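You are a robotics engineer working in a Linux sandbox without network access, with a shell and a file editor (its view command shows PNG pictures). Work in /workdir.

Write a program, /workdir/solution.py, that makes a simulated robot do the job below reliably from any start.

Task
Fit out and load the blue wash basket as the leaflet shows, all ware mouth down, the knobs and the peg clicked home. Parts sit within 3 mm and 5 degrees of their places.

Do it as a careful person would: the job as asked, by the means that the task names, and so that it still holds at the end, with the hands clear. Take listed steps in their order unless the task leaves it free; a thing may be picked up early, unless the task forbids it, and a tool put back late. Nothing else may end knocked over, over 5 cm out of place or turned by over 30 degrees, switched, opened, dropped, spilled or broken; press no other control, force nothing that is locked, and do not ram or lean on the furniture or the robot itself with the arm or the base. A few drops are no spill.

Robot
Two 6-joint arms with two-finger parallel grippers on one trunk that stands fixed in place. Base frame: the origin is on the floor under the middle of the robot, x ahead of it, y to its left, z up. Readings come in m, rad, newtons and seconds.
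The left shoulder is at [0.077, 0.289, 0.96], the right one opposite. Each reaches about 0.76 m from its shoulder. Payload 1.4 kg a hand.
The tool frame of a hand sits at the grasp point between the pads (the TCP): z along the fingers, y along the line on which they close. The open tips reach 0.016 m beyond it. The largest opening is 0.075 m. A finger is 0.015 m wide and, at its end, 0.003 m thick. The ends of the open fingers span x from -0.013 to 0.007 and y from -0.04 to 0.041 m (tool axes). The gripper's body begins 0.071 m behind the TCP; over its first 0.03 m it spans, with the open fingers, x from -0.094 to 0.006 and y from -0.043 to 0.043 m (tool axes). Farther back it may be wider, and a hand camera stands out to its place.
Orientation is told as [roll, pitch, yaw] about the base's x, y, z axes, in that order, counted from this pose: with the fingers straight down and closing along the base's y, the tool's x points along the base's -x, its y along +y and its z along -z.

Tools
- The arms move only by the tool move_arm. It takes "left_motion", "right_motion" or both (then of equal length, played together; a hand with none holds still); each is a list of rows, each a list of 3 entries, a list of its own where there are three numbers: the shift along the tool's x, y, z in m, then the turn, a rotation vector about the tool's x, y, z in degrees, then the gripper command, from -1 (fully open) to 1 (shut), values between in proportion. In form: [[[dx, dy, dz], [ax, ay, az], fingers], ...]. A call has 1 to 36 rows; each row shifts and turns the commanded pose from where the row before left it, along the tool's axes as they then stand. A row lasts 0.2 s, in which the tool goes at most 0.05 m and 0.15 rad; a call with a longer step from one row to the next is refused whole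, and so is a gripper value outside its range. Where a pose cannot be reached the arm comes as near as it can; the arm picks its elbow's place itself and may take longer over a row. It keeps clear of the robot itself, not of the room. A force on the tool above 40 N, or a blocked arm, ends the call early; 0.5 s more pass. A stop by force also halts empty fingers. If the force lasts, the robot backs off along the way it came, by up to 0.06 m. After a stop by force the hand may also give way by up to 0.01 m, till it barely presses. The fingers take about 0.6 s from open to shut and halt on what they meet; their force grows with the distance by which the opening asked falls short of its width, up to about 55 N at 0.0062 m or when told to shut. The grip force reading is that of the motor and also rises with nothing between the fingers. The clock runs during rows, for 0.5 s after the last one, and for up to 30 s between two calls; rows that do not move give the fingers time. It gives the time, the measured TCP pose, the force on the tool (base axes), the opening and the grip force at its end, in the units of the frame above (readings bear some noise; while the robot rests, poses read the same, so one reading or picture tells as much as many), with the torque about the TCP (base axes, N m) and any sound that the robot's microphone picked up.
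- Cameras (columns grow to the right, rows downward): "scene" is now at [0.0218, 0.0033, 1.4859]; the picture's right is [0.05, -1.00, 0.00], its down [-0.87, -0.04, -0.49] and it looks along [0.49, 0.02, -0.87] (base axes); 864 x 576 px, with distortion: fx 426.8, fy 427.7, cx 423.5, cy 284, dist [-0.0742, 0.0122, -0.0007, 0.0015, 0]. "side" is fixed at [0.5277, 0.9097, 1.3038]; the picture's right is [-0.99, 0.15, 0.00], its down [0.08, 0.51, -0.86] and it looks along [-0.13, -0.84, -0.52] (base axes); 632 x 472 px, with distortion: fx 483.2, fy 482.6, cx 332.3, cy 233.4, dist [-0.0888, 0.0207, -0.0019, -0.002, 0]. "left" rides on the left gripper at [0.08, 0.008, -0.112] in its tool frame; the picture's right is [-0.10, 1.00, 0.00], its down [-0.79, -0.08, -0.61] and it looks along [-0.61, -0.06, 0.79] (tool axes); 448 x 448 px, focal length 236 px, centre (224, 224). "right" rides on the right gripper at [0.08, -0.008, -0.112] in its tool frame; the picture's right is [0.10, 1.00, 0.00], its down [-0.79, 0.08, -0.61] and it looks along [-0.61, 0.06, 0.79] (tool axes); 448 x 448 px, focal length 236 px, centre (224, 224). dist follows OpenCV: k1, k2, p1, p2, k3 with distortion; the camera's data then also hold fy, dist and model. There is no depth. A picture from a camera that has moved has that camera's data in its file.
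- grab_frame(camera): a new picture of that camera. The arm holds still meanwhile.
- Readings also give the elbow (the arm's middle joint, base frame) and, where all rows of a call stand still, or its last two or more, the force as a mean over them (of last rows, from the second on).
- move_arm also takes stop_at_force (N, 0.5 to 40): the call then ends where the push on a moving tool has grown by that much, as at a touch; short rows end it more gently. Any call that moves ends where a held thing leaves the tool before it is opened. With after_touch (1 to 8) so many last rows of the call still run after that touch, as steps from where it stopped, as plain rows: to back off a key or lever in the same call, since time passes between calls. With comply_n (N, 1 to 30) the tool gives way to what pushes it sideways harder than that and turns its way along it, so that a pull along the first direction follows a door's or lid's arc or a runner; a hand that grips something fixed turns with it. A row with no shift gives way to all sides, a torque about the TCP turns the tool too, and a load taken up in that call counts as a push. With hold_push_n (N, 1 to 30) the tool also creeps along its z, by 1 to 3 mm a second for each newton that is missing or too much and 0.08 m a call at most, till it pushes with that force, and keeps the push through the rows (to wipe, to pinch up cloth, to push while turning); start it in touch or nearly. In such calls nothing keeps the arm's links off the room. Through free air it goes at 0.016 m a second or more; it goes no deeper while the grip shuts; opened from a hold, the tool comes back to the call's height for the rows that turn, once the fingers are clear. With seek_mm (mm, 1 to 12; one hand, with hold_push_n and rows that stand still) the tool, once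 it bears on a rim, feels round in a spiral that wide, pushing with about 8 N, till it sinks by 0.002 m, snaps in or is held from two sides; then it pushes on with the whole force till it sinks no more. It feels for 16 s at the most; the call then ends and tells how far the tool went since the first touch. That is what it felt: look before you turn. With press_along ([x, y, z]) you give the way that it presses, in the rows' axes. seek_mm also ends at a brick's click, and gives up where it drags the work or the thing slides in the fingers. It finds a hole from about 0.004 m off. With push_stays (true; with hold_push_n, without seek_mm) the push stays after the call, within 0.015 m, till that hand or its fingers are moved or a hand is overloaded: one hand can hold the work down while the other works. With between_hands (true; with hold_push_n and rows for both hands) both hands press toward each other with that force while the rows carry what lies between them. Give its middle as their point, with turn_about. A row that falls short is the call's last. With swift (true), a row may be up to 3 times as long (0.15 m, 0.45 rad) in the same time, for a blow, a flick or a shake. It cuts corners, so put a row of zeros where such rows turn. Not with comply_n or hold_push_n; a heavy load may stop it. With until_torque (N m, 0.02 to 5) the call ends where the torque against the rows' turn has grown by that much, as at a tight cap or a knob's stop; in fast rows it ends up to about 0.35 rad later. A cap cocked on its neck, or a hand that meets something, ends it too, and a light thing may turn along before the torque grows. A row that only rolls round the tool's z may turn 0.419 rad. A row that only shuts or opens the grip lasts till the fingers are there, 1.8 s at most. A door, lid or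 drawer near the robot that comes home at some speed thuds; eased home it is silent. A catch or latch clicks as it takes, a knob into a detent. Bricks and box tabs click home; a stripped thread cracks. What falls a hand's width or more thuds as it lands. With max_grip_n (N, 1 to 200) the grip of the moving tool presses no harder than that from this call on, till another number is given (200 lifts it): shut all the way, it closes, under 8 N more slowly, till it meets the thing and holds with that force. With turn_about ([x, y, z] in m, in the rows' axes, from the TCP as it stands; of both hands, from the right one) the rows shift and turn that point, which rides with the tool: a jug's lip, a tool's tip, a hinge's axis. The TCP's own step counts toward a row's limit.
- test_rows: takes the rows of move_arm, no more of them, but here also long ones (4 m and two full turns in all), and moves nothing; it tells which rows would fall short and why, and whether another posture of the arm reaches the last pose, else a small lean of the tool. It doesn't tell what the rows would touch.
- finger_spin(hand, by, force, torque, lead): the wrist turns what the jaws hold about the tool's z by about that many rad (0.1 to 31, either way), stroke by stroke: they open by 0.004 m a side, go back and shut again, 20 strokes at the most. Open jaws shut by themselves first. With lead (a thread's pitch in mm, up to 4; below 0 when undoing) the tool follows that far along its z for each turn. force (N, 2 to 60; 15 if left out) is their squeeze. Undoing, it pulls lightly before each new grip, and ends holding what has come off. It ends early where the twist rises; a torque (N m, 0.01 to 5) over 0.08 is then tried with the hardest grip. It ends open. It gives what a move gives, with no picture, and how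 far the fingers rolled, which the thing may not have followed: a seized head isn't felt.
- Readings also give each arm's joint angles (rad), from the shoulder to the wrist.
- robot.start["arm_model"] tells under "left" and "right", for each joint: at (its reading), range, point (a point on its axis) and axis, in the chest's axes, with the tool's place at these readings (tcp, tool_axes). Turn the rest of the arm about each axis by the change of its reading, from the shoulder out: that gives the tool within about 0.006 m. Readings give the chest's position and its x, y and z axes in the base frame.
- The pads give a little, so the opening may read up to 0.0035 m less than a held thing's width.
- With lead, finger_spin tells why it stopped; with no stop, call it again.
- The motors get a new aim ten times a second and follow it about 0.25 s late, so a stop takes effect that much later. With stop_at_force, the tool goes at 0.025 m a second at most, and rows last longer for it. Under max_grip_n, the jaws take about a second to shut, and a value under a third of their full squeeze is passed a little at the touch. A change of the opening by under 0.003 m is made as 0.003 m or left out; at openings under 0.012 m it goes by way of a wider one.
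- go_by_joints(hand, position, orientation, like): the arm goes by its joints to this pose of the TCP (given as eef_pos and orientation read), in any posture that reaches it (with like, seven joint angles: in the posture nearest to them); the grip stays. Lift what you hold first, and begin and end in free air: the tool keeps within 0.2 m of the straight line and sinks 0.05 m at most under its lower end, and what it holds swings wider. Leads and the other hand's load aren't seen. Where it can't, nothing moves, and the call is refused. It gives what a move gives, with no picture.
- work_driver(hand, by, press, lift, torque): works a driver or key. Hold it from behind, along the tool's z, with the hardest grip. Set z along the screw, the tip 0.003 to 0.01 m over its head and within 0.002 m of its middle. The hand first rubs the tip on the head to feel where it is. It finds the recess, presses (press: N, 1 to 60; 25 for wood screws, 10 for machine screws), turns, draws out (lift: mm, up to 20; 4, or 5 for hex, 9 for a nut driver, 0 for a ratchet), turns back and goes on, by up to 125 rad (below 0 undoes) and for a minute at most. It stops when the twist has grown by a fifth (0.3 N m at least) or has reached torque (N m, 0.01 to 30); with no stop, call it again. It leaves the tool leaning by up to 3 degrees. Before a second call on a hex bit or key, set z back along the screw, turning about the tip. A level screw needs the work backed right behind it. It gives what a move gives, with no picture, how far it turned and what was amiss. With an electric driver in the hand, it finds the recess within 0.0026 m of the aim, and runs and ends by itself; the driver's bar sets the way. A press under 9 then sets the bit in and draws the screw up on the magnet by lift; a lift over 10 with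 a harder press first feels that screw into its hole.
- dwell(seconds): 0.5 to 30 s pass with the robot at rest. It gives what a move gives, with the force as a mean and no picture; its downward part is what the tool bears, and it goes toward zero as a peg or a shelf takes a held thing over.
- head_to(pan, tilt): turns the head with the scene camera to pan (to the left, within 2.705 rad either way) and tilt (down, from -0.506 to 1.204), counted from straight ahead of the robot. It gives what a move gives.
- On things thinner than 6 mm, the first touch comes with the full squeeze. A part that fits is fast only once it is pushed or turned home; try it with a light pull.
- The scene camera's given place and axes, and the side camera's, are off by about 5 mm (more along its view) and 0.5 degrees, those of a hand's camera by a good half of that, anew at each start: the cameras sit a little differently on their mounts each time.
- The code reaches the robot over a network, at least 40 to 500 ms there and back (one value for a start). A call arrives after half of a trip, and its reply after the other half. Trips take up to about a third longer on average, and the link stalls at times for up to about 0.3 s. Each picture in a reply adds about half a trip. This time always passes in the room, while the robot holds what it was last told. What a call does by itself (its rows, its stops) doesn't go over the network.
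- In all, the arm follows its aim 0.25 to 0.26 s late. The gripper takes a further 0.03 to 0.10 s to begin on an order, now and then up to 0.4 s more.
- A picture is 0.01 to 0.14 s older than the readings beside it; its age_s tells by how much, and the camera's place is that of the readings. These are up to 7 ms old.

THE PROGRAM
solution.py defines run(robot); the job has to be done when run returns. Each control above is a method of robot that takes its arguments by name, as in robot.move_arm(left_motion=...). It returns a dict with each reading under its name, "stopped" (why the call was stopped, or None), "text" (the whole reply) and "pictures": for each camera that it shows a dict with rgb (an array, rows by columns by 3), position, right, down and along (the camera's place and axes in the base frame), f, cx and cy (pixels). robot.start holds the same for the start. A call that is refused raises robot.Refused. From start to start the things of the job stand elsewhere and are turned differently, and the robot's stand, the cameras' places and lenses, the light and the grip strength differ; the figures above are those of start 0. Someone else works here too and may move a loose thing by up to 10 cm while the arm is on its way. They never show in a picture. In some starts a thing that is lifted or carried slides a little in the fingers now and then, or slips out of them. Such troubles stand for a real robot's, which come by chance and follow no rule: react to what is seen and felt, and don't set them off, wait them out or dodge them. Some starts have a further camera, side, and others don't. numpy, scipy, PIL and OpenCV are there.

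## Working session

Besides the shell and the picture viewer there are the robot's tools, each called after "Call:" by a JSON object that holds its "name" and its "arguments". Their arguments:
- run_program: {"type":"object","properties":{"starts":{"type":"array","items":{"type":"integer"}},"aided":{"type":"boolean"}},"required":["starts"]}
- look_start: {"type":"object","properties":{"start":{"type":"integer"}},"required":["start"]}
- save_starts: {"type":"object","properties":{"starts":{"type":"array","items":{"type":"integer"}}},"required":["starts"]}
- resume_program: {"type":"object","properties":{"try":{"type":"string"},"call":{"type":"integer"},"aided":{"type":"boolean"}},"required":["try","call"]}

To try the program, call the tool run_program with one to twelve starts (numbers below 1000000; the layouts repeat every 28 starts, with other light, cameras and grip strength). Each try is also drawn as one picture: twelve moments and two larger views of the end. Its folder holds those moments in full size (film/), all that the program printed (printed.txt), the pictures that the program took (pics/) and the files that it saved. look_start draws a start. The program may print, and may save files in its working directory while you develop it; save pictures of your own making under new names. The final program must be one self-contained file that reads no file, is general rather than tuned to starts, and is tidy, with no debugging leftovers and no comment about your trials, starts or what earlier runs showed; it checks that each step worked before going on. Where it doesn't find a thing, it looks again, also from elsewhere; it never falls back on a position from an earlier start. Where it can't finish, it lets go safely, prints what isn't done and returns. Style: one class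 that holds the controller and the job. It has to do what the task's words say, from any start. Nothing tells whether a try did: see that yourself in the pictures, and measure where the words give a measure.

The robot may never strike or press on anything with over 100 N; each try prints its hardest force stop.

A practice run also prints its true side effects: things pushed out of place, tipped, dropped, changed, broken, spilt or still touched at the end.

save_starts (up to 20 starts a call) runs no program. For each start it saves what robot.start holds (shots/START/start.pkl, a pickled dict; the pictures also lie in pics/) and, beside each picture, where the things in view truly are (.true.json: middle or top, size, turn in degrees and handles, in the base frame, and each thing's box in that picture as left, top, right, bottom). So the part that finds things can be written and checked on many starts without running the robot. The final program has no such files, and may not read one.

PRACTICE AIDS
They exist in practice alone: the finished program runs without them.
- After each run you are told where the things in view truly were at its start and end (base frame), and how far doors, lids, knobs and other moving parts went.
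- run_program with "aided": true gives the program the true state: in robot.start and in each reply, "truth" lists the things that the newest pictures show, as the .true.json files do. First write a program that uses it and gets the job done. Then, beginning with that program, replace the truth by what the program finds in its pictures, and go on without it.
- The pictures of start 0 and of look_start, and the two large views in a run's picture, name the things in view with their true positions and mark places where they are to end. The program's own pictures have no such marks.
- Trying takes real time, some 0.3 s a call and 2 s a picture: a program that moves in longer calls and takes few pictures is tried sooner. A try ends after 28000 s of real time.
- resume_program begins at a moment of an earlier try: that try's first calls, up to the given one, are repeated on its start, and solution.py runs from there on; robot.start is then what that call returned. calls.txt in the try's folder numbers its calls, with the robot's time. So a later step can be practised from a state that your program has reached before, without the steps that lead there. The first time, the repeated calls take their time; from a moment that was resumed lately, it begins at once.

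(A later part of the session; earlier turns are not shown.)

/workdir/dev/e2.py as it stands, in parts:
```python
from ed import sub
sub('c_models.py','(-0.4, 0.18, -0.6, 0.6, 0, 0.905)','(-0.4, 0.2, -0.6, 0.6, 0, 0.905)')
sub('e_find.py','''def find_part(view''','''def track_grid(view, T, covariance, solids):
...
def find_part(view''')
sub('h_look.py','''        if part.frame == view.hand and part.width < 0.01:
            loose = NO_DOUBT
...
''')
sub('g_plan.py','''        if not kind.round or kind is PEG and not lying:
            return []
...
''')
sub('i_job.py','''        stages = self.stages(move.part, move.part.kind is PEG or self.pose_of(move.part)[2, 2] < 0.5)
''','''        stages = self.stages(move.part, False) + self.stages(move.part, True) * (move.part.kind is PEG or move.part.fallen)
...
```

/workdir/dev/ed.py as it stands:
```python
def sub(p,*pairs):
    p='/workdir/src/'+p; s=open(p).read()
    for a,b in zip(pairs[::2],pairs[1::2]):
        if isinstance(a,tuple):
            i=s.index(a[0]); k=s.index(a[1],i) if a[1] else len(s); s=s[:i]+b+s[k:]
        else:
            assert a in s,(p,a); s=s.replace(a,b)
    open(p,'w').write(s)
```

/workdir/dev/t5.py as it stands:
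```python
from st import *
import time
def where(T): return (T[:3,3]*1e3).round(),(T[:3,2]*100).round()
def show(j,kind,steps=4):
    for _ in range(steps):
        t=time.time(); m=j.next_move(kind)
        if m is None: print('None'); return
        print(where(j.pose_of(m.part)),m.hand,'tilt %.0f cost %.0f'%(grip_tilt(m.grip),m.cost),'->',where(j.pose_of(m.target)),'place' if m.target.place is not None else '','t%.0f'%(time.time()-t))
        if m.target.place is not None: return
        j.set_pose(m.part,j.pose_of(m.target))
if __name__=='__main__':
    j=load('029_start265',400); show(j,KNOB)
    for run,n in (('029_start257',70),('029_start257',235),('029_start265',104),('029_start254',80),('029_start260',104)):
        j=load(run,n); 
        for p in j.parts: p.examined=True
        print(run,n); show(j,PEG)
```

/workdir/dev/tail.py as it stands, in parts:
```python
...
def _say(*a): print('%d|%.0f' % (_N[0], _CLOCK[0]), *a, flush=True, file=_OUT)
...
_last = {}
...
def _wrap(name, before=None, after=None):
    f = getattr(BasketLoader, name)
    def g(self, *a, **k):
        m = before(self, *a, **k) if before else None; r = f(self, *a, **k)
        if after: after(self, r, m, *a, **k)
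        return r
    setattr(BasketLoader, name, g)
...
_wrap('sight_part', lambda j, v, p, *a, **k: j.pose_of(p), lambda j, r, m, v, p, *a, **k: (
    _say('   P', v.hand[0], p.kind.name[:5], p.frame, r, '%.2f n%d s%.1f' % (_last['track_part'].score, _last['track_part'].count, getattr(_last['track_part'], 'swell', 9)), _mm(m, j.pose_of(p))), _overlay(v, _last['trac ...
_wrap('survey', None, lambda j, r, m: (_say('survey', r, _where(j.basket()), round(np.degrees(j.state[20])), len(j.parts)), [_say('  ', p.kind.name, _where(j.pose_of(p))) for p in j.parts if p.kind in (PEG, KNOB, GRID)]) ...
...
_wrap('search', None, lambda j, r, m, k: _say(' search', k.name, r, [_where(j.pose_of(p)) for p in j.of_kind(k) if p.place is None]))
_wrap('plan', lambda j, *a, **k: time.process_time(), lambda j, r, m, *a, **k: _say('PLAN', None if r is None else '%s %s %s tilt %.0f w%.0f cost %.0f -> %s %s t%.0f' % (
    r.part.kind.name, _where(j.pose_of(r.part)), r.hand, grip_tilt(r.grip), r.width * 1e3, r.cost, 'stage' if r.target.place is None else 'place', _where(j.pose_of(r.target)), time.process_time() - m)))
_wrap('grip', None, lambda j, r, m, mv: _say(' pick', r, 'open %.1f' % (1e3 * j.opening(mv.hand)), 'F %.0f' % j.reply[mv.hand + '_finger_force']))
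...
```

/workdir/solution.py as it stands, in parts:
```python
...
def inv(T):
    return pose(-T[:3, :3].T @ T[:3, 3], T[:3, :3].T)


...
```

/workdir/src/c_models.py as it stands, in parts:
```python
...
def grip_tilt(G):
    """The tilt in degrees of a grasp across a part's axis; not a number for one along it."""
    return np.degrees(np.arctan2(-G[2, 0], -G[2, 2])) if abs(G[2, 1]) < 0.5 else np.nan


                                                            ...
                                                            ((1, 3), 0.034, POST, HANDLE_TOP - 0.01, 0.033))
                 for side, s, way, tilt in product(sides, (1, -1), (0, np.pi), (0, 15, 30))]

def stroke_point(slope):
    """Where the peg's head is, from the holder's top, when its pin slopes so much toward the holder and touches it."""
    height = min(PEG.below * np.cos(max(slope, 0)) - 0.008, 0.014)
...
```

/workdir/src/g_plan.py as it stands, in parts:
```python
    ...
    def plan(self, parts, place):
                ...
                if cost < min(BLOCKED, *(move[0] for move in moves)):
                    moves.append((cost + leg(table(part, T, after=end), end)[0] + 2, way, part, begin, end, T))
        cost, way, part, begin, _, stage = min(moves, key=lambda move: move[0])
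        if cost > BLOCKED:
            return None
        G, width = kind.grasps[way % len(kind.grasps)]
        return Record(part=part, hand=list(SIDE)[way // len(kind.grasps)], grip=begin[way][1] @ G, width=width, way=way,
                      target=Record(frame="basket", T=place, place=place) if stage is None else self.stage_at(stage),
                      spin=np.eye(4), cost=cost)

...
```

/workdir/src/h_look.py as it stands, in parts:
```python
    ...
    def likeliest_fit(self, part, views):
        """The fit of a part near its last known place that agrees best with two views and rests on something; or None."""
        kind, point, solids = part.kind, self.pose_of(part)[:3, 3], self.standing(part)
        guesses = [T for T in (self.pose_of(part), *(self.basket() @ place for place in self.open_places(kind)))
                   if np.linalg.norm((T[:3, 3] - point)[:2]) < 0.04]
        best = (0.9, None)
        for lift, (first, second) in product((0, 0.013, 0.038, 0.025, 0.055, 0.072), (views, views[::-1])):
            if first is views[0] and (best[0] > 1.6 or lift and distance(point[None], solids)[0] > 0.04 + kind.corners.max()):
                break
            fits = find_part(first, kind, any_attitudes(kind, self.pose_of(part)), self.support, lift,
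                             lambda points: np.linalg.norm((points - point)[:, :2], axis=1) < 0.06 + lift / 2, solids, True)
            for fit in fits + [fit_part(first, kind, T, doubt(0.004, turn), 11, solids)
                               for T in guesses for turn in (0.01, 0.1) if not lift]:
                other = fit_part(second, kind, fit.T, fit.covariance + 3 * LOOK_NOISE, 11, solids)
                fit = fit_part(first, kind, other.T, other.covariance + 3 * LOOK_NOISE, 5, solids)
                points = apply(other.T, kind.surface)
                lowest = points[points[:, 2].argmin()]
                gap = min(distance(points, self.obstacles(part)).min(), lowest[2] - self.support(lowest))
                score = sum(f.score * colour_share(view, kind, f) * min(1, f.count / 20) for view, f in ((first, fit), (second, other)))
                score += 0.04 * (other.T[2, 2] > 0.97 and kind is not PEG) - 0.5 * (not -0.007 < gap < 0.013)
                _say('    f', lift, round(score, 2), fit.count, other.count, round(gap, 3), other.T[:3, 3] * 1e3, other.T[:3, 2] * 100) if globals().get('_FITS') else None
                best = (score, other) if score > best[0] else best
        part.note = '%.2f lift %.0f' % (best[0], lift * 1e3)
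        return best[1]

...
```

```bash
cd /workdir && cat src/d_*.py src/e_*.py
```

```text
# ---------------------------------------------------------------- pictures

CONTRAST = {"blue": lambda r, g, b: b - r, "orange": lambda r, g, b: r - 0.8 * g - 0.2 * b,
            "yellow": lambda r, g, b: g - b, "red": lambda r, g, b: r - g, "green": lambda r, g, b: g - r,
            "purple": lambda r, g, b: 70 * np.log((np.minimum(r, b) + 8) / (g + 8)),
            "dark": lambda r, g, b: -40 * np.log(8 + np.maximum(g, b)), "white": lambda r, g, b: (r + g) / 2}
HUES = {"blue": (205, 240), "orange": (11, 32), "yellow": (36, 62), "red": (-12, 10), "green": (105, 165),
        "purple": (262, 315)}


def make_view(picture):
    """A picture as a white-balanced pinhole view, with the camera's pose as it was read."""
    rgb, f = picture["rgb"].astype(np.float32), picture["f"]
    K = np.array([[f, 0, picture["cx"] - 0.5], [0, f, picture["cy"] - 0.5], [0, 0, 1]])
    valid = np.ones(rgb.shape[:2], np.uint8)
    if "dist" in picture:
        lens = K.copy()
        lens[1, 1] = picture.get("fy", f)
        maps = cv2.initUndistortRectifyMap(lens, np.array(picture["dist"]), None, K, rgb.shape[1::-1], cv2.CV_32FC1)
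        rgb = cv2.remap(rgb, *maps, cv2.INTER_CUBIC).clip(0, 255)
    valid[:2], valid[-2:], valid[:, :2], valid[:, -2:] = 0, 0, 0, 0
    some = rgb[::6, ::6].reshape(-1, 3)
    grey = some[(some.min(1) > 0.7 * some.max(1)) & (some.min(1) > 60) & (some.max(1) < 240)]
    if len(grey) > 50:
        rgb /= np.median(grey / grey.mean(1, keepdims=True), axis=0).astype(np.float32)
    axes = Rotation.from_matrix(np.array([picture[k] for k in ("right", "down", "along")]).T).as_matrix()
    return Record(rgb=rgb, f=f, centre=K[:2, 2], T=pose(picture["position"], axes), valid=valid, cache={})


def project(view, T, points):
    """The pixels of points given in the frame T."""
    p = apply(inv(view.T) @ T, points)
    return view.centre + view.f * p[..., :2] / np.maximum(p[..., 2:], 0.01)


def on_plane(view, pixels, z):
    """Where the rays through the pixels meet the level plane at height z."""
    xy = (np.asarray(pixels, float) - view.centre) / view.f
    rays = np.concatenate([xy, np.ones_like(xy[..., :1])], -1) @ view.T[:3, :3].T
    return view.T[:3, 3] + rays * (z - view.T[2, 3]) / np.minimum(rays[..., 2:], -1e-3)


def sample(image, pixels, border=cv2.BORDER_REPLICATE):
    flat = pixels.reshape(-1, 2).astype(np.float32)
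    padded = np.vstack([flat, np.zeros((256 - len(flat) % 256, 2), np.float32)]).reshape(-1, 256, 2)
    values = cv2.remap(image, padded, None, cv2.INTER_LINEAR, borderMode=border)
    return values.reshape((-1,) + image.shape[2:])[:len(flat)].reshape(pixels.shape[:-1] + image.shape[2:])


def is_valid(view, pixels):
    return sample(view.valid, pixels, cv2.BORDER_CONSTANT) > 0


def contrast(view, colour):
    """A picture in which things of that colour are bright; for steel and grey, all three channels."""
    if colour not in view.cache:
        image = cv2.GaussianBlur(view.rgb, (0, 0), 0.6)
        view.cache[colour] = CONTRAST[colour](*cv2.split(image)) if colour in CONTRAST else image
    return view.cache[colour]


def colour_mask(view, colour):
    if "hsv" not in view.cache:
        view.cache["hsv"] = cv2.cvtColor(cv2.GaussianBlur(view.rgb, (0, 0), 0.7), cv2.COLOR_RGB2HSV)
    hue, saturation, value = cv2.split(view.cache["hsv"])
    coloured = (saturation > 0.42) & (saturation * value > 16)
    if colour in HUES:
        low, high = HUES[colour]
        return (coloured & ((hue - low) % 360 < high - low)).astype(np.uint8)
    if colour != "dark":
        return (~coloured).astype(np.uint8)
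    size = int(0.045 * view.f / (view.T[2, 3] - TABLE)) | 1
    around = cv2.morphologyEx(cv2.blur(value, (5, 5)), cv2.MORPH_CLOSE, np.ones((size, size)))
    return (~coloured & (value < 0.6 * around) & (value < 0.6 * np.percentile(value[::8, ::8], 85))).astype(np.uint8)


def fill_hull(image, pixels, value):
    hull = cv2.convexHull(np.clip(pixels, -2000, 3000).astype(np.float32))
    cv2.fillConvexPoly(image, np.round(hull * 16).astype(np.int32), value, cv2.LINE_8, 4)


def without(view, hulls, T, border=1):
    """The view with the silhouette of those convex pieces left out."""
    covered = np.zeros_like(view.valid)
    for corners in hulls:
        if apply(inv(view.T) @ T, corners)[:, 2].min() > 0.01:
            fill_hull(covered, project(view, T, corners), 1)
    return Record(**{**vars(view), "valid": view.valid * (1 - cv2.dilate(covered, np.ones((3, 3)), iterations=border))})


def without_spheres(view, spheres):
    valid = view.valid.copy()
    for (x, y, z), radius in zip(apply(inv(view.T), spheres[:, :3]), spheres[:, 3]):
        if z > 0.05:
            cv2.circle(valid, (view.centre + view.f * np.array([x, y]) / z).astype(int), int(view.f * radius / z) + 1, 0, -1)
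    return Record(**{**vars(view), "valid": valid})


def outline(view, hulls, T, spacing=4.0):
    """Points on the silhouette of a union of convex pieces, and its outward normals in the picture."""
    rings = []
    for corners in hulls:
        pixels = project(view, T, corners)
        order = cv2.convexHull(pixels.astype(np.float32), returnPoints=False)[:, 0]
        step = np.roll(pixels[order], -1, 0) - pixels[order]
        rings.append((corners[order], pixels[order], step, unit(np.c_[step[:, 1], -step[:, 0]])))
    points, normals = [], []
    for ring in rings:
        corners, pixels, step, normal = ring
        run = np.r_[0, np.cumsum(np.linalg.norm(step, axis=1) + 1e-9)]
        at = np.linspace(0, run[-1], int(np.clip(run[-1] / spacing, 24, 300)), endpoint=False)
        i = np.searchsorted(run, at, "right") - 1
        t = ((at - run[i]) / (run[i + 1] - run[i]))[:, None]
        beyond = pixels[i] + t * step[i] + 0.4 * normal[i]
        free = np.ones(len(at), bool)
        for other in rings:
            if other is not ring:
                free &= (beyond @ other[3].T - (other[1] * other[3]).sum(1)).max(1) > 0
        points.append((corners[i] + t * (np.roll(corners, -1, 0)[i] - corners[i]))[free])
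        normals.append(normal[i][free])
    return np.vstack(points), np.vstack(normals)


def edge_normals(view, edges, T):
    pixels = project(view, T, edges[:, :3])
    along = project(view, T, edges[:, :3] + 1e-4 * edges[:, 3:6]) - pixels
    outward = project(view, T, edges[:, :3] + 1e-4 * edges[:, 6:]) - pixels
    normals = unit(np.c_[along[:, 1], -along[:, 0]])
    return edges[:, :3], normals * np.sign((normals * outward).sum(1))[:, None]


def find_edges(view, image, pixels, normals, reach):
    """How far along each normal the image falls (or, in colour, changes) most steeply, and how steeply."""
    step = max(0.5, reach / 16)
    s = np.arange(-reach - 2 * step, reach + 2.1 * step, step)
    line = pixels[:, None] + s[:, None] * normals[:, None]
    values = sample(image, line)
    fall = values[:, :-2] - values[:, 2:]
    if image.ndim == 3:
        fall = np.linalg.norm(fall, axis=2)
    fall, s = fall * is_valid(view, line)[:, 1:-1], s[1:-1]
    peaks = (fall[:, 1:-1] >= fall[:, :-2]) & (fall[:, 1:-1] > fall[:, 2:])
    k = (fall[:, 1:-1] * peaks * np.exp(-0.5 * (s[1:-1] / reach) ** 2)).argmax(1) + 1
    i = np.arange(len(k))
    a, b, c = fall[i, k - 1], fall[i, k], fall[i, k + 1]
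    between = np.clip(0.5 * (a - c) / np.minimum(a - 2 * b + c, -1e-6), -1, 1)
    return s[k] + step * between, np.maximum(b, 0) * peaks[i, k - 1]


def doubt(shift, turn, T=None):
    """A pose's covariance from its spread along and about its own axes or, with T, those that T is given in."""
    axes = np.eye(6) if T is None else np.kron(np.eye(2), T[:3, :3].T)
    return axes @ np.diag(np.r_[np.ones(3) * shift, np.ones(3) * turn] ** 2) @ axes.T


def moved_doubt(covariance, T):
    """The covariance of a pose that is fixed to an uncertain one, which lies at T as seen from it."""
    lever = np.kron(np.eye(2), T[:3, :3])
    lever[:3, 3:] = np.cross(T[:3, 3], T[:3, :3].T).T
    return lever @ covariance @ lever.T


def fit_edges(view, image, model, T, covariance, reaches, solids=(), prior=None, strong=20.0):
    """Moves the pose T till the model's edge points lie on the image's edges.

    model(T) gives the points and their normals; the covariance tells how far the pose may lie from the prior.
    Blur makes things look a little swollen or shrunk, so that is fitted too. The result holds the pose,
    the information that the image gave, and the share of the edges found.
    """
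    prior, weight, swell = T if prior is None else prior, np.linalg.inv(covariance), 0.0
    result = Record(T=T, score=0.0, count=0, information=np.zeros((6, 6)))
    for reach in reaches:
        points, normals = model(T)
        pixels = project(view, T, points)
        seen = is_valid(view, pixels) & (apply(inv(view.T) @ T, points)[:, 2] > 0.02)
        seen[seen] = ~hidden(view.T[:3, 3], apply(T, points[seen]), solids)
        if seen.sum() < 8:
            return result
        points, normals, pixels = points[seen], normals[seen], pixels[seen]
        offset, strength = find_edges(view, image, pixels, normals, reach)
        target, trust = pixels + offset[:, None] * normals, np.clip(strength / strong, 0, 1) ** 2
        noise = 0.35 + 0.12 * reach
        for scale in (4 * noise, 2 * noise, noise, noise):
            C = inv(view.T) @ T
            p = apply(C, points)
            error = ((target - project(view, T, points)) * normals).sum(1)
            g = np.c_[normals, -(normals * p[:, :2]).sum(1) / p[:, 2]] * view.f / p[:, 2:] @ C[:3, :3]
            J = np.c_[g, np.cross(points, g)]
            w = trust / (1 + ((error - swell) / scale) ** 2) ** 2 / noise**2 * min(0.5, 150 / len(points))
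            share = w / (w.sum() + 1 / 0.8**2)
            weighted = (J - share @ J) * w[:, None]
            information = J.T @ weighted
            step = np.linalg.solve(information + weight, weighted.T @ error - weight @ to_vector(inv(prior) @ T))
            T, swell = T @ to_pose(step), share @ (error - J @ step)
        found = np.sqrt(trust) * np.exp(-0.5 * ((error - np.clip(swell, -0.8, 0.8)) / (1.5 * noise)) ** 2)
        result = Record(T=T, score=found.mean(), count=found.sum(), information=information,
                        points=points, pixels=pixels, normals=normals, found=found, swell=swell)
    return result


def visible_edges(view, edges, form):
    """A model for fit_edges: those of the edges that the thing itself does not hide."""
    def model(T):
        return edge_normals(view, edges[~hidden(view.T[:3, 3], apply(T, edges[:, :3]), [(form, T)])], T)
    return model


def fit_basket(view, T, covariance, solids=(), coarse=False):
    """The basket's pose from its silhouette (if coarse), then its rim and handles, then the floor's holes."""
    start = T
    if coarse:
        size = int(0.016 * view.f / np.linalg.norm(view.T[:3, 3] - T[:3, 3])) | 1
        mask = cv2.morphologyEx(colour_mask(view, "blue"), cv2.MORPH_CLOSE,
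                                cv2.getStructuringElement(cv2.MORPH_ELLIPSE, (size, size)))
        T = fit_edges(view, cv2.GaussianBlur(100 * mask.astype(np.float32), (0, 0), size / 10),
                      lambda T: outline(view, BASKET.hulls, T), T, covariance,
                      [3 * size, 2 * size, size, 0.6 * size, 0.3 * size + 1], solids).T
    image = contrast(view, "blue")
    rim = fit_edges(view, image, visible_edges(view, BASKET_TOP_EDGES, BASKET), T, covariance, [7, 5, 3], solids, start)
    fit = fit_edges(view, image, visible_edges(view, np.vstack([BASKET.edges, BASKET_TOP_EDGES]), BASKET), rim.T,
                    covariance, [4, 3, 2, 2], solids, start)
    fit.rim, fit.stray = rim.score, stray_share(view, fit.T)
    return fit


def stray_share(view, T):
    """The share of the blue around a basket at T that does not belong to it."""
    pixels = np.argwhere((colour_mask(view, "blue") * view.valid)[::3, ::3])[:, ::-1] * 3.0
    inside, near = (hidden(view.T[:3, 3], on_plane(view, pixels, TABLE), [(form, T)]).sum()
                    for form in (BASKET_BOUNDS, BASKET_SURROUNDS))
    return 1 - inside / max(near, 1)


def find_basket(view, like=None):
    """The basket's pose from the scene camera, or None. Which way round it is goes by the socket, or is like that."""
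    mask = cv2.morphologyEx(colour_mask(view, "blue"), cv2.MORPH_CLOSE, np.ones((5, 5)))
    n, _, stats, middles = cv2.connectedComponentsWithStats(mask)
    fits = []
    for i in 1 + np.argsort(-stats[1:, 4])[:2]:
        if stats[i, 4] > 1500:
            middle = on_plane(view, middles[i], TABLE + 0.025)
            fits += [fit_basket(view, pose([*middle[:2], TABLE], rz(turn)),
                                doubt([0.03, 0.03, 0.002], [0.004, 0.004, 0.4]), coarse=True)
                     for turn in rad(np.arange(0, 180, 18))]
    best = max(fits, key=lambda fit: fit.count, default=None)
    if best is None or best.score < 0.15:
        return None
    T = pose([*best.T[:2, 3], TABLE], rz(yaw_of(best.T)))
    socket, opposite = (find_ring(view, best.T @ pose([0, y, RIM]), 0.002)[0] for y in (-POST, POST))
    right_way = socket > opposite if like is None else T[:3, 0] @ like[:3, 0] > 0
    return T if right_way else T @ pose(turn=rz(np.pi))


def find_ring(view, T, reach):
    """How clearly a white ring with a dark hole shows near the origin of the frame T, and where."""
    steps = np.arange(-reach, reach + 1e-6, 0.001)
    image, middles = contrast(view, "white"), np.array(list(product(steps, steps, [0])))
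    ring = sample(image, project(view, T, middles[:, None] + np.vstack([0.006 * circle(12), 0.008 * circle(12)])))
    hole = sample(image, project(view, T, middles[:, None] + np.vstack([0.001 * circle(3), 0.003 * circle(8)])))
    values = np.percentile(ring, 20, axis=1) - hole.mean(1)
    return values.max(), apply(T, middles[values.argmax()])


def attitudes(kind, fallen):
    """The ways in which a part can rest on a level surface: as it is to end and, if fallen, others."""
    if not kind.round:
        return [rz(a) @ rx(roll) for a in rad(np.arange(0, 180, 3)) for roll in rad([0, 90, -90][:1 + 2 * fallen])]
    return [np.eye(3)] + ([rx(np.pi)] * (kind is not KNOB) + [rz(a) @ ry(np.pi / 2) for a in rad(np.arange(0, 360, 20))]) * fallen


def any_attitudes(kind, like):
    """The ways in which a part can lie or lean on other things; a divider's length runs about as in the pose like."""
    if not kind.round:
        return [rz(yaw_of(like) + a) @ rx(roll) for a in rad(np.arange(-12, 13, 4)) for roll in rad(np.arange(0, 360, 30))]
    return attitudes(kind, True) + [rz(a) @ ry(lean) for a in rad(np.arange(0, 360, 40)) for lean in rad([25, 58, 122, 155])
                                    if lean < 2.5 or kind is not KNOB]


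def resting_height(kind, turn):
    """The height of a part's middle over the surface that it rests on; an upright peg stands in its holder."""
    return 0.024 if kind is PEG and turn[2, 2] > 0.98 else -(kind.corners @ turn[2]).min()


def scan(view, kind, turns, support, allowed):
    """Slides the part's silhouette over the picture; gives (score, pose) for its best places, best first."""
    mask = colour_mask(view, kind.form.colour)
    soft = cv2.GaussianBlur(mask.astype(np.float32), (0, 0), 0.7)
    pixel = (view.T[2, 3] - TABLE) / view.f
    stride = max(1, int(0.003 / pixel + 0.5)) if kind.form.colour != "steel" else max(2, int(0.003 / pixel))
    spots = np.argwhere((cv2.dilate(mask, np.ones((3, 3))) * view.valid)[::stride, ::stride])[:, ::-1] * float(stride)
    spots = spots[allowed(on_plane(view, spots, TABLE + TRAY_TOP + kind.below))]
    tiles, found = (spots // 48) @ [1, 100], []
    for tile in np.unique(tiles):
        at = spots[tiles == tile]
        ground = support(on_plane(view, at.mean(0), TABLE + TRAY_TOP + kind.below))
        for turn in turns:
            z = ground + resting_height(kind, turn)
            T = pose(on_plane(view, at.mean(0), z), turn)
            points, normals = outline(view, kind.form.hulls, T, 0.008 / pixel)
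            rim = (project(view, T, points) - at.mean(0))[::1 + len(points) // 60]
            step = normals[::1 + len(points) // 60] * max(1.0, 0.7 * stride)
            inner, outer = at[:, None] + rim - step, at[:, None] + rim + step
            seen = is_valid(view, outer)
            if kind.form.colour == "steel":
                image = contrast(view, "steel")
                edge = np.minimum(np.linalg.norm(sample(image, inner) - sample(image, outer), axis=2) / 40, 1)
                edge *= sample(soft, inner)
            else:
                edge = sample(soft, inner) - sample(soft, outer)
            body = sample(soft, at[:, None] + 0.6 * rim)
            score = (edge * seen).sum(1) / (seen.sum(1) + 0.2 * (~seen).sum(1)) * (0.3 + 0.7 * body.mean(1))
            for i in np.argsort(-score)[:1 if len(turns) > 2 else 4]:
                found.append((score[i], pose(on_plane(view, at[i], z), turn)))
    return sorted(found, key=lambda f: -f[0])


def fit_part(view, kind, T, covariance, reach, solids=()):
    """Refines a part's pose from up to reach pixels away."""
    reaches, colour = [r for r in (24, 16, 11, 7, 4.5) if r <= reach] + [3], kind.form.colour
    fit = Record(T=T)
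    if kind is GRID:
        edges = kind.form.edges
        for stage in (reaches, [3, 2, 2]):
            bars = edges[:, :3] - 0.0025 * edges[:, 6:]
            pixels = project(view, fit.T, bars)
            pixels = pixels[is_valid(view, pixels) & ~hidden(view.T[:3, 3], apply(fit.T, bars), solids)]
            grey = np.median(sample(view.rgb, pixels), axis=0) if len(pixels) else 0
            image = -np.sqrt(((contrast(view, "grey") - grey) ** 2).sum(2) + 25)
            fit = fit_edges(view, image, visible_edges(view, edges, kind.form), fit.T, covariance, stage, solids, T, 14)
    else:
        for stage, image in ((reaches, colour), ([2.5, 2], "steel" if kind.round else colour)):
            fit = fit_edges(view, contrast(view, image), lambda T: outline(view, kind.form.hulls, T, 2.5), fit.T,
                            covariance, stage, solids, T, 14)
    fit.prior, fit.covariance = covariance, np.linalg.inv(np.linalg.inv(covariance) + fit.information)
    return fit


def colour_share(view, kind, fit):
    """How well the inside of a fitted outline has the part's colour, from 0 to 1."""
    if kind is GRID or not fit.count:
        return 1.0
    inside = fit.pixels - fit.normals * (3 if kind.round else 1.2) * min(1, 0.3 / (view.T[2, 3] - TABLE) + 0.2)
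    inside = inside[is_valid(view, inside)]
    return min(1, 1.4 * sample(colour_mask(view, kind.form.colour), inside).sum() / max(1, len(inside)))


def track_part(view, kind, T, covariance, loose, solids=()):
    """The best fit near the expected pose or, when one is clearly better, as far off as loose allows.

    A divider's long edges fit wherever it lies along them, so its ends count apart.
    """
    best, slides = None, (0.015, -0.015, 0.03, -0.03) if kind in DIVIDERS and loose[0, 0] > 0.005**2 else ()
    for reach, share, slide in [(7, 0, 0), (11, 0.25, 0), (24, 1, 0)] + [(16, 1, slide) for slide in slides]:
        fit = fit_part(view, kind, T @ pose([slide, 0, 0]), covariance + share * loose, reach, solids)
        fit.score *= 0.5 + 0.5 * colour_share(view, kind, fit)
        if slides and fit.count:
            ends = np.abs(fit.points[:, 0]) > 0.094
            fit.score *= 0.5 + 0.5 * (fit.found[ends].sum() + 0.5) / (ends.sum() + 1)
        if best is None or fit.score > best.score + 0.12 and fit.count > best.count:
            best = fit
        if best.score > 0.7 or not loose.any():
            break
    return best


def track_grid(view, T, covariance, solids):
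    """The grid's holes fit almost as well a pitch off, so fits from all round the expected pose are compared."""
    fits = [fit_part(view, GRID, T @ pose([*(0.65 * GRID_PITCH * step), 0]), covariance, 11, solids)
            for step in product((0, -1, 1), repeat=2)]
    return max(fits, key=lambda fit: fit.score + 0.04 * (fit is fits[0]))


def find_part(view, kind, turns, support, lift, allowed, known, fallen):
    """Fits of a part that lies where allowed says, so high over its support, and is none of the known solids; best first."""
    colour, height = kind.form.colour, view.T[2, 3] - TABLE
    for form, T in known:
        if form.colour == colour or colour not in HUES and form.colour in ("grey", "dark", "steel"):
            view = without(view, form.hulls, T)
    guesses = (scan_grid(view, TABLE + TRAY_TOP + lift + 0.005, allowed) if kind is GRID
               else scan(view, kind, turns, lambda point: support(point) + lift, allowed))
    fits, tried, lean = [], [], 0.25 if fallen and height < 0.4 else 0.02
    for score, T in guesses:
        if len(tried) > 4 + 8 * fallen or score < 0.2:
            break
        if all(np.linalg.norm(T[:3, 3] - other[:3, 3]) > 0.012 or T[:3, 2] @ other[:3, 2] < 0.85 for other in tried):
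            tried.append(T)
            fit = fit_part(view, kind, T, doubt([0.006, 0.006, 0.003 + lean / 60], [lean, lean, 0.2], T), 3 + 1.2 / height, known)
            fit.score *= colour_share(view, kind, fit)
            fit.rank = fit.score * score
            fits.append(fit)
    return sorted((fit for fit in fits if fit.score > 0.3), key=lambda fit: -fit.rank)


def scan_grid(view, z, allowed):
    """Matches the grid's pattern of edges with a view of the table from above; gives (score, pose)."""
    cell = 0.002
    ground = np.stack(np.meshgrid(np.arange(0.1, 1.0, cell), np.arange(-0.45, 0.85, cell), [z], indexing="ij"), -1)[:, :, 0]
    wanted = allowed(ground.reshape(-1, 3)).reshape(ground.shape[:2])
    pixels = project(view, np.eye(4), ground)
    top = sample(contrast(view, "white"), pixels)
    energy = np.sqrt(np.hypot(cv2.Sobel(top, -1, 1, 0, ksize=1), cv2.Sobel(top, -1, 0, 1, ksize=1)))
    energy *= sample(colour_mask(view, "grey") * view.valid, pixels, cv2.BORDER_CONSTANT)
    edges, found = GRID_SHAPE.edges, []
    marks = np.vstack([edges[:, :3] + t * edges[:, 3:6] for t in (-0.003, -0.001, 0.001, 0.003)])
    for angle in rad(np.arange(0, 180, 3)):
        template = np.zeros((151, 151), np.float32)
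        template[tuple(np.round((marks @ rz(angle).T)[:, :2] / cell + 75).astype(int).T)] = 1
        match = cv2.matchTemplate(energy, cv2.GaussianBlur(template, (0, 0), 0.7), cv2.TM_CCOEFF_NORMED)
        match *= wanted[75:-75, 75:-75] * (match == cv2.dilate(match, np.ones((7, 7))))
        for i in np.argsort(-match, axis=None)[:3]:
            row, column = np.unravel_index(i, match.shape)
            found.append((match[row, column], pose(ground[row + 75, column + 75] - GRID_FACE * UP, rz(angle))))
    return sorted(found, key=lambda f: -f[0])
```

```bash
cd /workdir && cp -r src dev/src_c10 && cd dev && python3 - <<'E'
from ed import sub
import re
for f in ('h_look.py','i_job.py'):
    p='/workdir/src/'+f; s=open(p).read()
    s=''.join(l for l in s.splitlines(True) if '_say(' not in l and 'part.note' not in l)
    open(p,'w').write(s)
sub('d_vision.py', "points=points, pixels=pixels, normals=normals, found=found, swell=swell)", "points=points, pixels=pixels, normals=normals, found=found)")
sub('g_plan.py', "spin=np.eye(4), cost=cost)", "spin=np.eye(4))")
sub('c_models.py', "(0, 15, 30))]\n\ndef stroke_point", "(0, 15, 30))]\n\n\ndef stroke_point")
s=open('tail.py').read()
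s=s.replace("tilt %.0f w%.0f cost %.0f ->","tilt %.0f w%.0f ->").replace("r.width * 1e3, r.cost, ","r.width * 1e3, ")
s=s.replace("'%.2f n%d s%.1f' % (_last['track_part'].score, _last['track_part'].count, getattr(_last['track_part'], 'swell', 9))","'%.2f n%d' % (_last['track_part'].score, _last['track_part'].count)")
s+='''_wrap('refit_held', None, lambda j, r, m, v, p, t: _say('  swung', round(grip_tilt(inv(p.T))), p.T[:3, 3] * 1e3))
_wrap('locate_holder', lambda j, h: j.fixtures[0][1], lambda j, r, m, h: _say(' holder', (j.fixtures[0][1] - m)[:3, 3] * 1e3))
'''
open('tail.py','w').write(s)
s=open('t5.py').read().replace("'tilt %.0f cost %.0f'%(grip_tilt(m.grip),m.cost)","'tilt %.0f'%(grip_tilt(m.grip))"); open('t5.py','w').write(s)
E
cd /workdir; ./build.sh; awk 'length>120{print FILENAME": "FNR": "length}' src/*.py | wc -l;  awk 'length>125{print FILENAME": "FNR": "$0}' src/*.py; grep -n "_say\|\.note\|\.cost\|\.number" solution.py
```

```text
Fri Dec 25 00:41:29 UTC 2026
39
src/c_models.py: 74:     shape("blue", [np.add(box, margin * np.array([-1, 1, -1, 1, 0, 0.6])) for box in HANDLES + [(*(-OUTER, OUTER) * 2, 0, RIM)]])
src/c_models.py: 76: BASKET_FOOT = np.vstack([frame_edges(*b[:4], 0.004, n, n)[:, :3] for b, n in zip([(-OUTER, OUTER) * 2] + HANDLES, (16, 5, 5))]
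src/c_models.py: 120: GRID_SHAPE = shape("grey", [(-0.1, 0.1, -0.088, 0.088, -0.013, GRID_FACE), (-0.1225, 0.1225, -0.035, 0.035, -0.013, GRID_FACE),
src/e_find.py: 69:     return [np.eye(3)] + ([rx(np.pi)] * (kind is not KNOB) + [rz(a) @ ry(np.pi / 2) for a in rad(np.arange(0, 360, 20))]) * fallen
src/e_find.py: 188:             fit = fit_part(view, kind, T, doubt([0.006, 0.006, 0.003 + lean / 60], [lean, lean, 0.2], T), 3 + 1.2 / height, known)
src/g_plan.py: 195:                 end = [(25, None) if np.isnan(tilt) and now[0] > BLOCKED else way for tilt, now, way in zip(tilts, begin, end)]
src/h_look.py: 81:                 step = np.linalg.solve(fit.information + information, information @ to_vector(inv(fit.T) @ lid.T @ inv(grid.T)))
src/h_look.py: 94:             self.covariance[18:, 18:] += np.diag(np.square([0.0002, 0.0002, 0.001]) + 0.3 * jump[[1, 0, 2]] ** 2 + 0.3 * jump**2)
src/h_look.py: 287:             if first is views[0] and (best[0] > 1.6 or lift and distance(point[None], solids)[0] > 0.04 + kind.corners.max()):
src/h_look.py: 298:                 score = sum(f.score * colour_share(view, kind, f) * min(1, f.count / 20) for view, f in ((first, fit), (second, other)))
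887:        self.numbers, self.clicks, self.basket_misses, self.arranged = count(), 0, 0, None
1525:            part = Record(number=next(self.numbers), kind=kind, place=None, stagings=0, tried=[], clicked=False,
```

```bash
cd /workdir; awk 'length>120{print FILENAME":"FNR": "$0}' src/*.py | sed 's/^src\///'
```

```text
c_models.py:45:     return shape("dark", fingers + [(-0.094, 0.006, -0.043, 0.043, -0.22, -0.071), (0, 0.105, -0.026, 0.026, -0.145, -0.11)])
c_models.py:74:     shape("blue", [np.add(box, margin * np.array([-1, 1, -1, 1, 0, 0.6])) for box in HANDLES + [(*(-OUTER, OUTER) * 2, 0, RIM)]])
c_models.py:76: BASKET_FOOT = np.vstack([frame_edges(*b[:4], 0.004, n, n)[:, :3] for b, n in zip([(-OUTER, OUTER) * 2] + HANDLES, (16, 5, 5))]
c_models.py:77:                         + [box_corners((-OUTER, OUTER, -OUTER, OUTER, 0.004, 0.004)), 0.01 * circle(8) + [0, -POST, 0.004]])
c_models.py:120: GRID_SHAPE = shape("grey", [(-0.1, 0.1, -0.088, 0.088, -0.013, GRID_FACE), (-0.1225, 0.1225, -0.035, 0.035, -0.013, GRID_FACE),
c_models.py:153:                        for yaw in (0, np.pi) for height, tilt in ((0.0007, -27), (0.0022, -14), (0.0034, 0), (0.0043, 25))]
c_models.py:158:     leaning = np.array([spin @ pose((-(corners @ lean[2]).min() - below) * UP, lean) for lean in leans for spin in spins])
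c_models.py:160:                   grasps=grasps, spins=spins, leaning=leaning, leeway=0.011 if width < 0.025 else 0.014, squeeze=squeeze,
c_models.py:175: SAUCE_POT = make_kind("sauce pot", turned_shape("steel", [0, 0.003, 0.0595, 0.062], [0.0265, 0.0249, 0.0202, 0.019], 0.031),
c_models.py:190: BASKET_GRASPS = [(pose(turn=rz(side * np.pi / 2)) @ pose([along * s, out, 0], rz(way)) @ grasp(height, tilt, 0.007), opening)
d_vision.py:96:             cv2.circle(valid, (view.centre + view.f * np.array([x, y]) / z).astype(int), int(view.f * radius / z) + 1, 0, -1)
e_find.py:69:     return [np.eye(3)] + ([rx(np.pi)] * (kind is not KNOB) + [rz(a) @ ry(np.pi / 2) for a in rad(np.arange(0, 360, 20))]) * fallen
e_find.py:75:         return [rz(yaw_of(like) + a) @ rx(roll) for a in rad(np.arange(-12, 13, 4)) for roll in rad(np.arange(0, 360, 30))]
e_find.py:76:     return attitudes(kind, True) + [rz(a) @ ry(lean) for a in rad(np.arange(0, 360, 40)) for lean in rad([25, 58, 122, 155])
e_find.py:175:     """Fits of a part that lies where allowed says, so high over its support, and is none of the known solids; best first."""
e_find.py:188:             fit = fit_part(view, kind, T, doubt([0.006, 0.006, 0.003 + lean / 60], [lean, lean, 0.2], T), 3 + 1.2 / height, known)
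e_find.py:198:     ground = np.stack(np.meshgrid(np.arange(0.1, 1.0, cell), np.arange(-0.45, 0.85, cell), [z], indexing="ij"), -1)[:, :, 0]
g_plan.py:68:                  + 4 * np.maximum(0, 0.5 - above / 0.004) + 20 * (room < 0) + BLOCKED * ((room < -0.003) | (above < -0.006)))
g_plan.py:99:         """The cost of passing on a divider that is held so by its edges, its pose for that and the other hand's grasp."""
g_plan.py:130:                 ways.append((max(self.stroke(hand, pose(turn=ry(slip)) @ inv(G))[0] for slip in (-0.08, 0.08)) + 2, None))
g_plan.py:147:             cells = [self.basket() @ pose([x, y, FLOOR + kind.below]) for x in (-CELL, 0, CELL) for y in (-CELL, 0, CELL)]
g_plan.py:155:                 room = distance(np.vstack([ring + 0.011 * UP, ring + 0.03 * UP, ring - 0.004 * UP]), solids).reshape(3, -1)
g_plan.py:195:                 end = [(25, None) if np.isnan(tilt) and now[0] > BLOCKED else way for tilt, now, way in zip(tilts, begin, end)]
h_look.py:22:         """A picture of a part at the basket from aside, by the hand that is idle; None if the basket is not made out."""
h_look.py:63:         for T in islice((T for cost, T in sorted(choices, key=lambda choice: choice[0]) if cost < np.inf and clear(T)), 6):
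h_look.py:74:             fit = other if other.score + other.rim - 9 * other.stray > fit.score + fit.rim - 9 * fit.stray + 0.05 else fit
h_look.py:81:                 step = np.linalg.solve(fit.information + information, information @ to_vector(inv(fit.T) @ lid.T @ inv(grid.T)))
h_look.py:94:             self.covariance[18:, 18:] += np.diag(np.square([0.0002, 0.0002, 0.001]) + 0.3 * jump[[1, 0, 2]] ** 2 + 0.3 * jump**2)
h_look.py:114:         """Fits a part near where it is thought to be, and corrects its pose, and that of an arm that holds it, by that."""
h_look.py:146:             fits.append(fit_part(view, part.kind, tool @ held, doubt([0.002, 0.0005, 0.002], [0.02, 0.1, 0.02], held), 11,
h_look.py:281:         """The fit of a part near its last known place that agrees best with two views and rests on something; or None."""
h_look.py:287:             if first is views[0] and (best[0] > 1.6 or lift and distance(point[None], solids)[0] > 0.04 + kind.corners.max()):
h_look.py:290:                              lambda points: np.linalg.norm((points - point)[:, :2], axis=1) < 0.06 + lift / 2, solids, True)
h_look.py:298:                 score = sum(f.score * colour_share(view, kind, f) * min(1, f.count / 20) for view, f in ((first, fit), (second, other)))
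i_job.py:256:         if not (self.line_up(move, entry + 0.004, 0.0025) and self.glide(hand, self.goal(move, 0.014), 0.008, free=False)
i_job.py:319:         if self.tool(hand)[2, 3] < height - 0.009 and self.reply[hand + "_wrist_force"][2] < -3 and self.check_hold(hand):
i_job.py:338:         stages = self.stages(move.part, False) + self.stages(move.part, True) * (move.part.kind is PEG or move.part.fallen)
i_job.py:383:         seated = np.linalg.norm(off[:, :2], axis=1).max() < allowed and off[:, 2].max() < 0.005 and kind not in PUSH_FITS
i_job.py:396:         loose, places = [part for part in self.of_kind(kind) if part.place is None and part.examined], self.open_places(kind)
```

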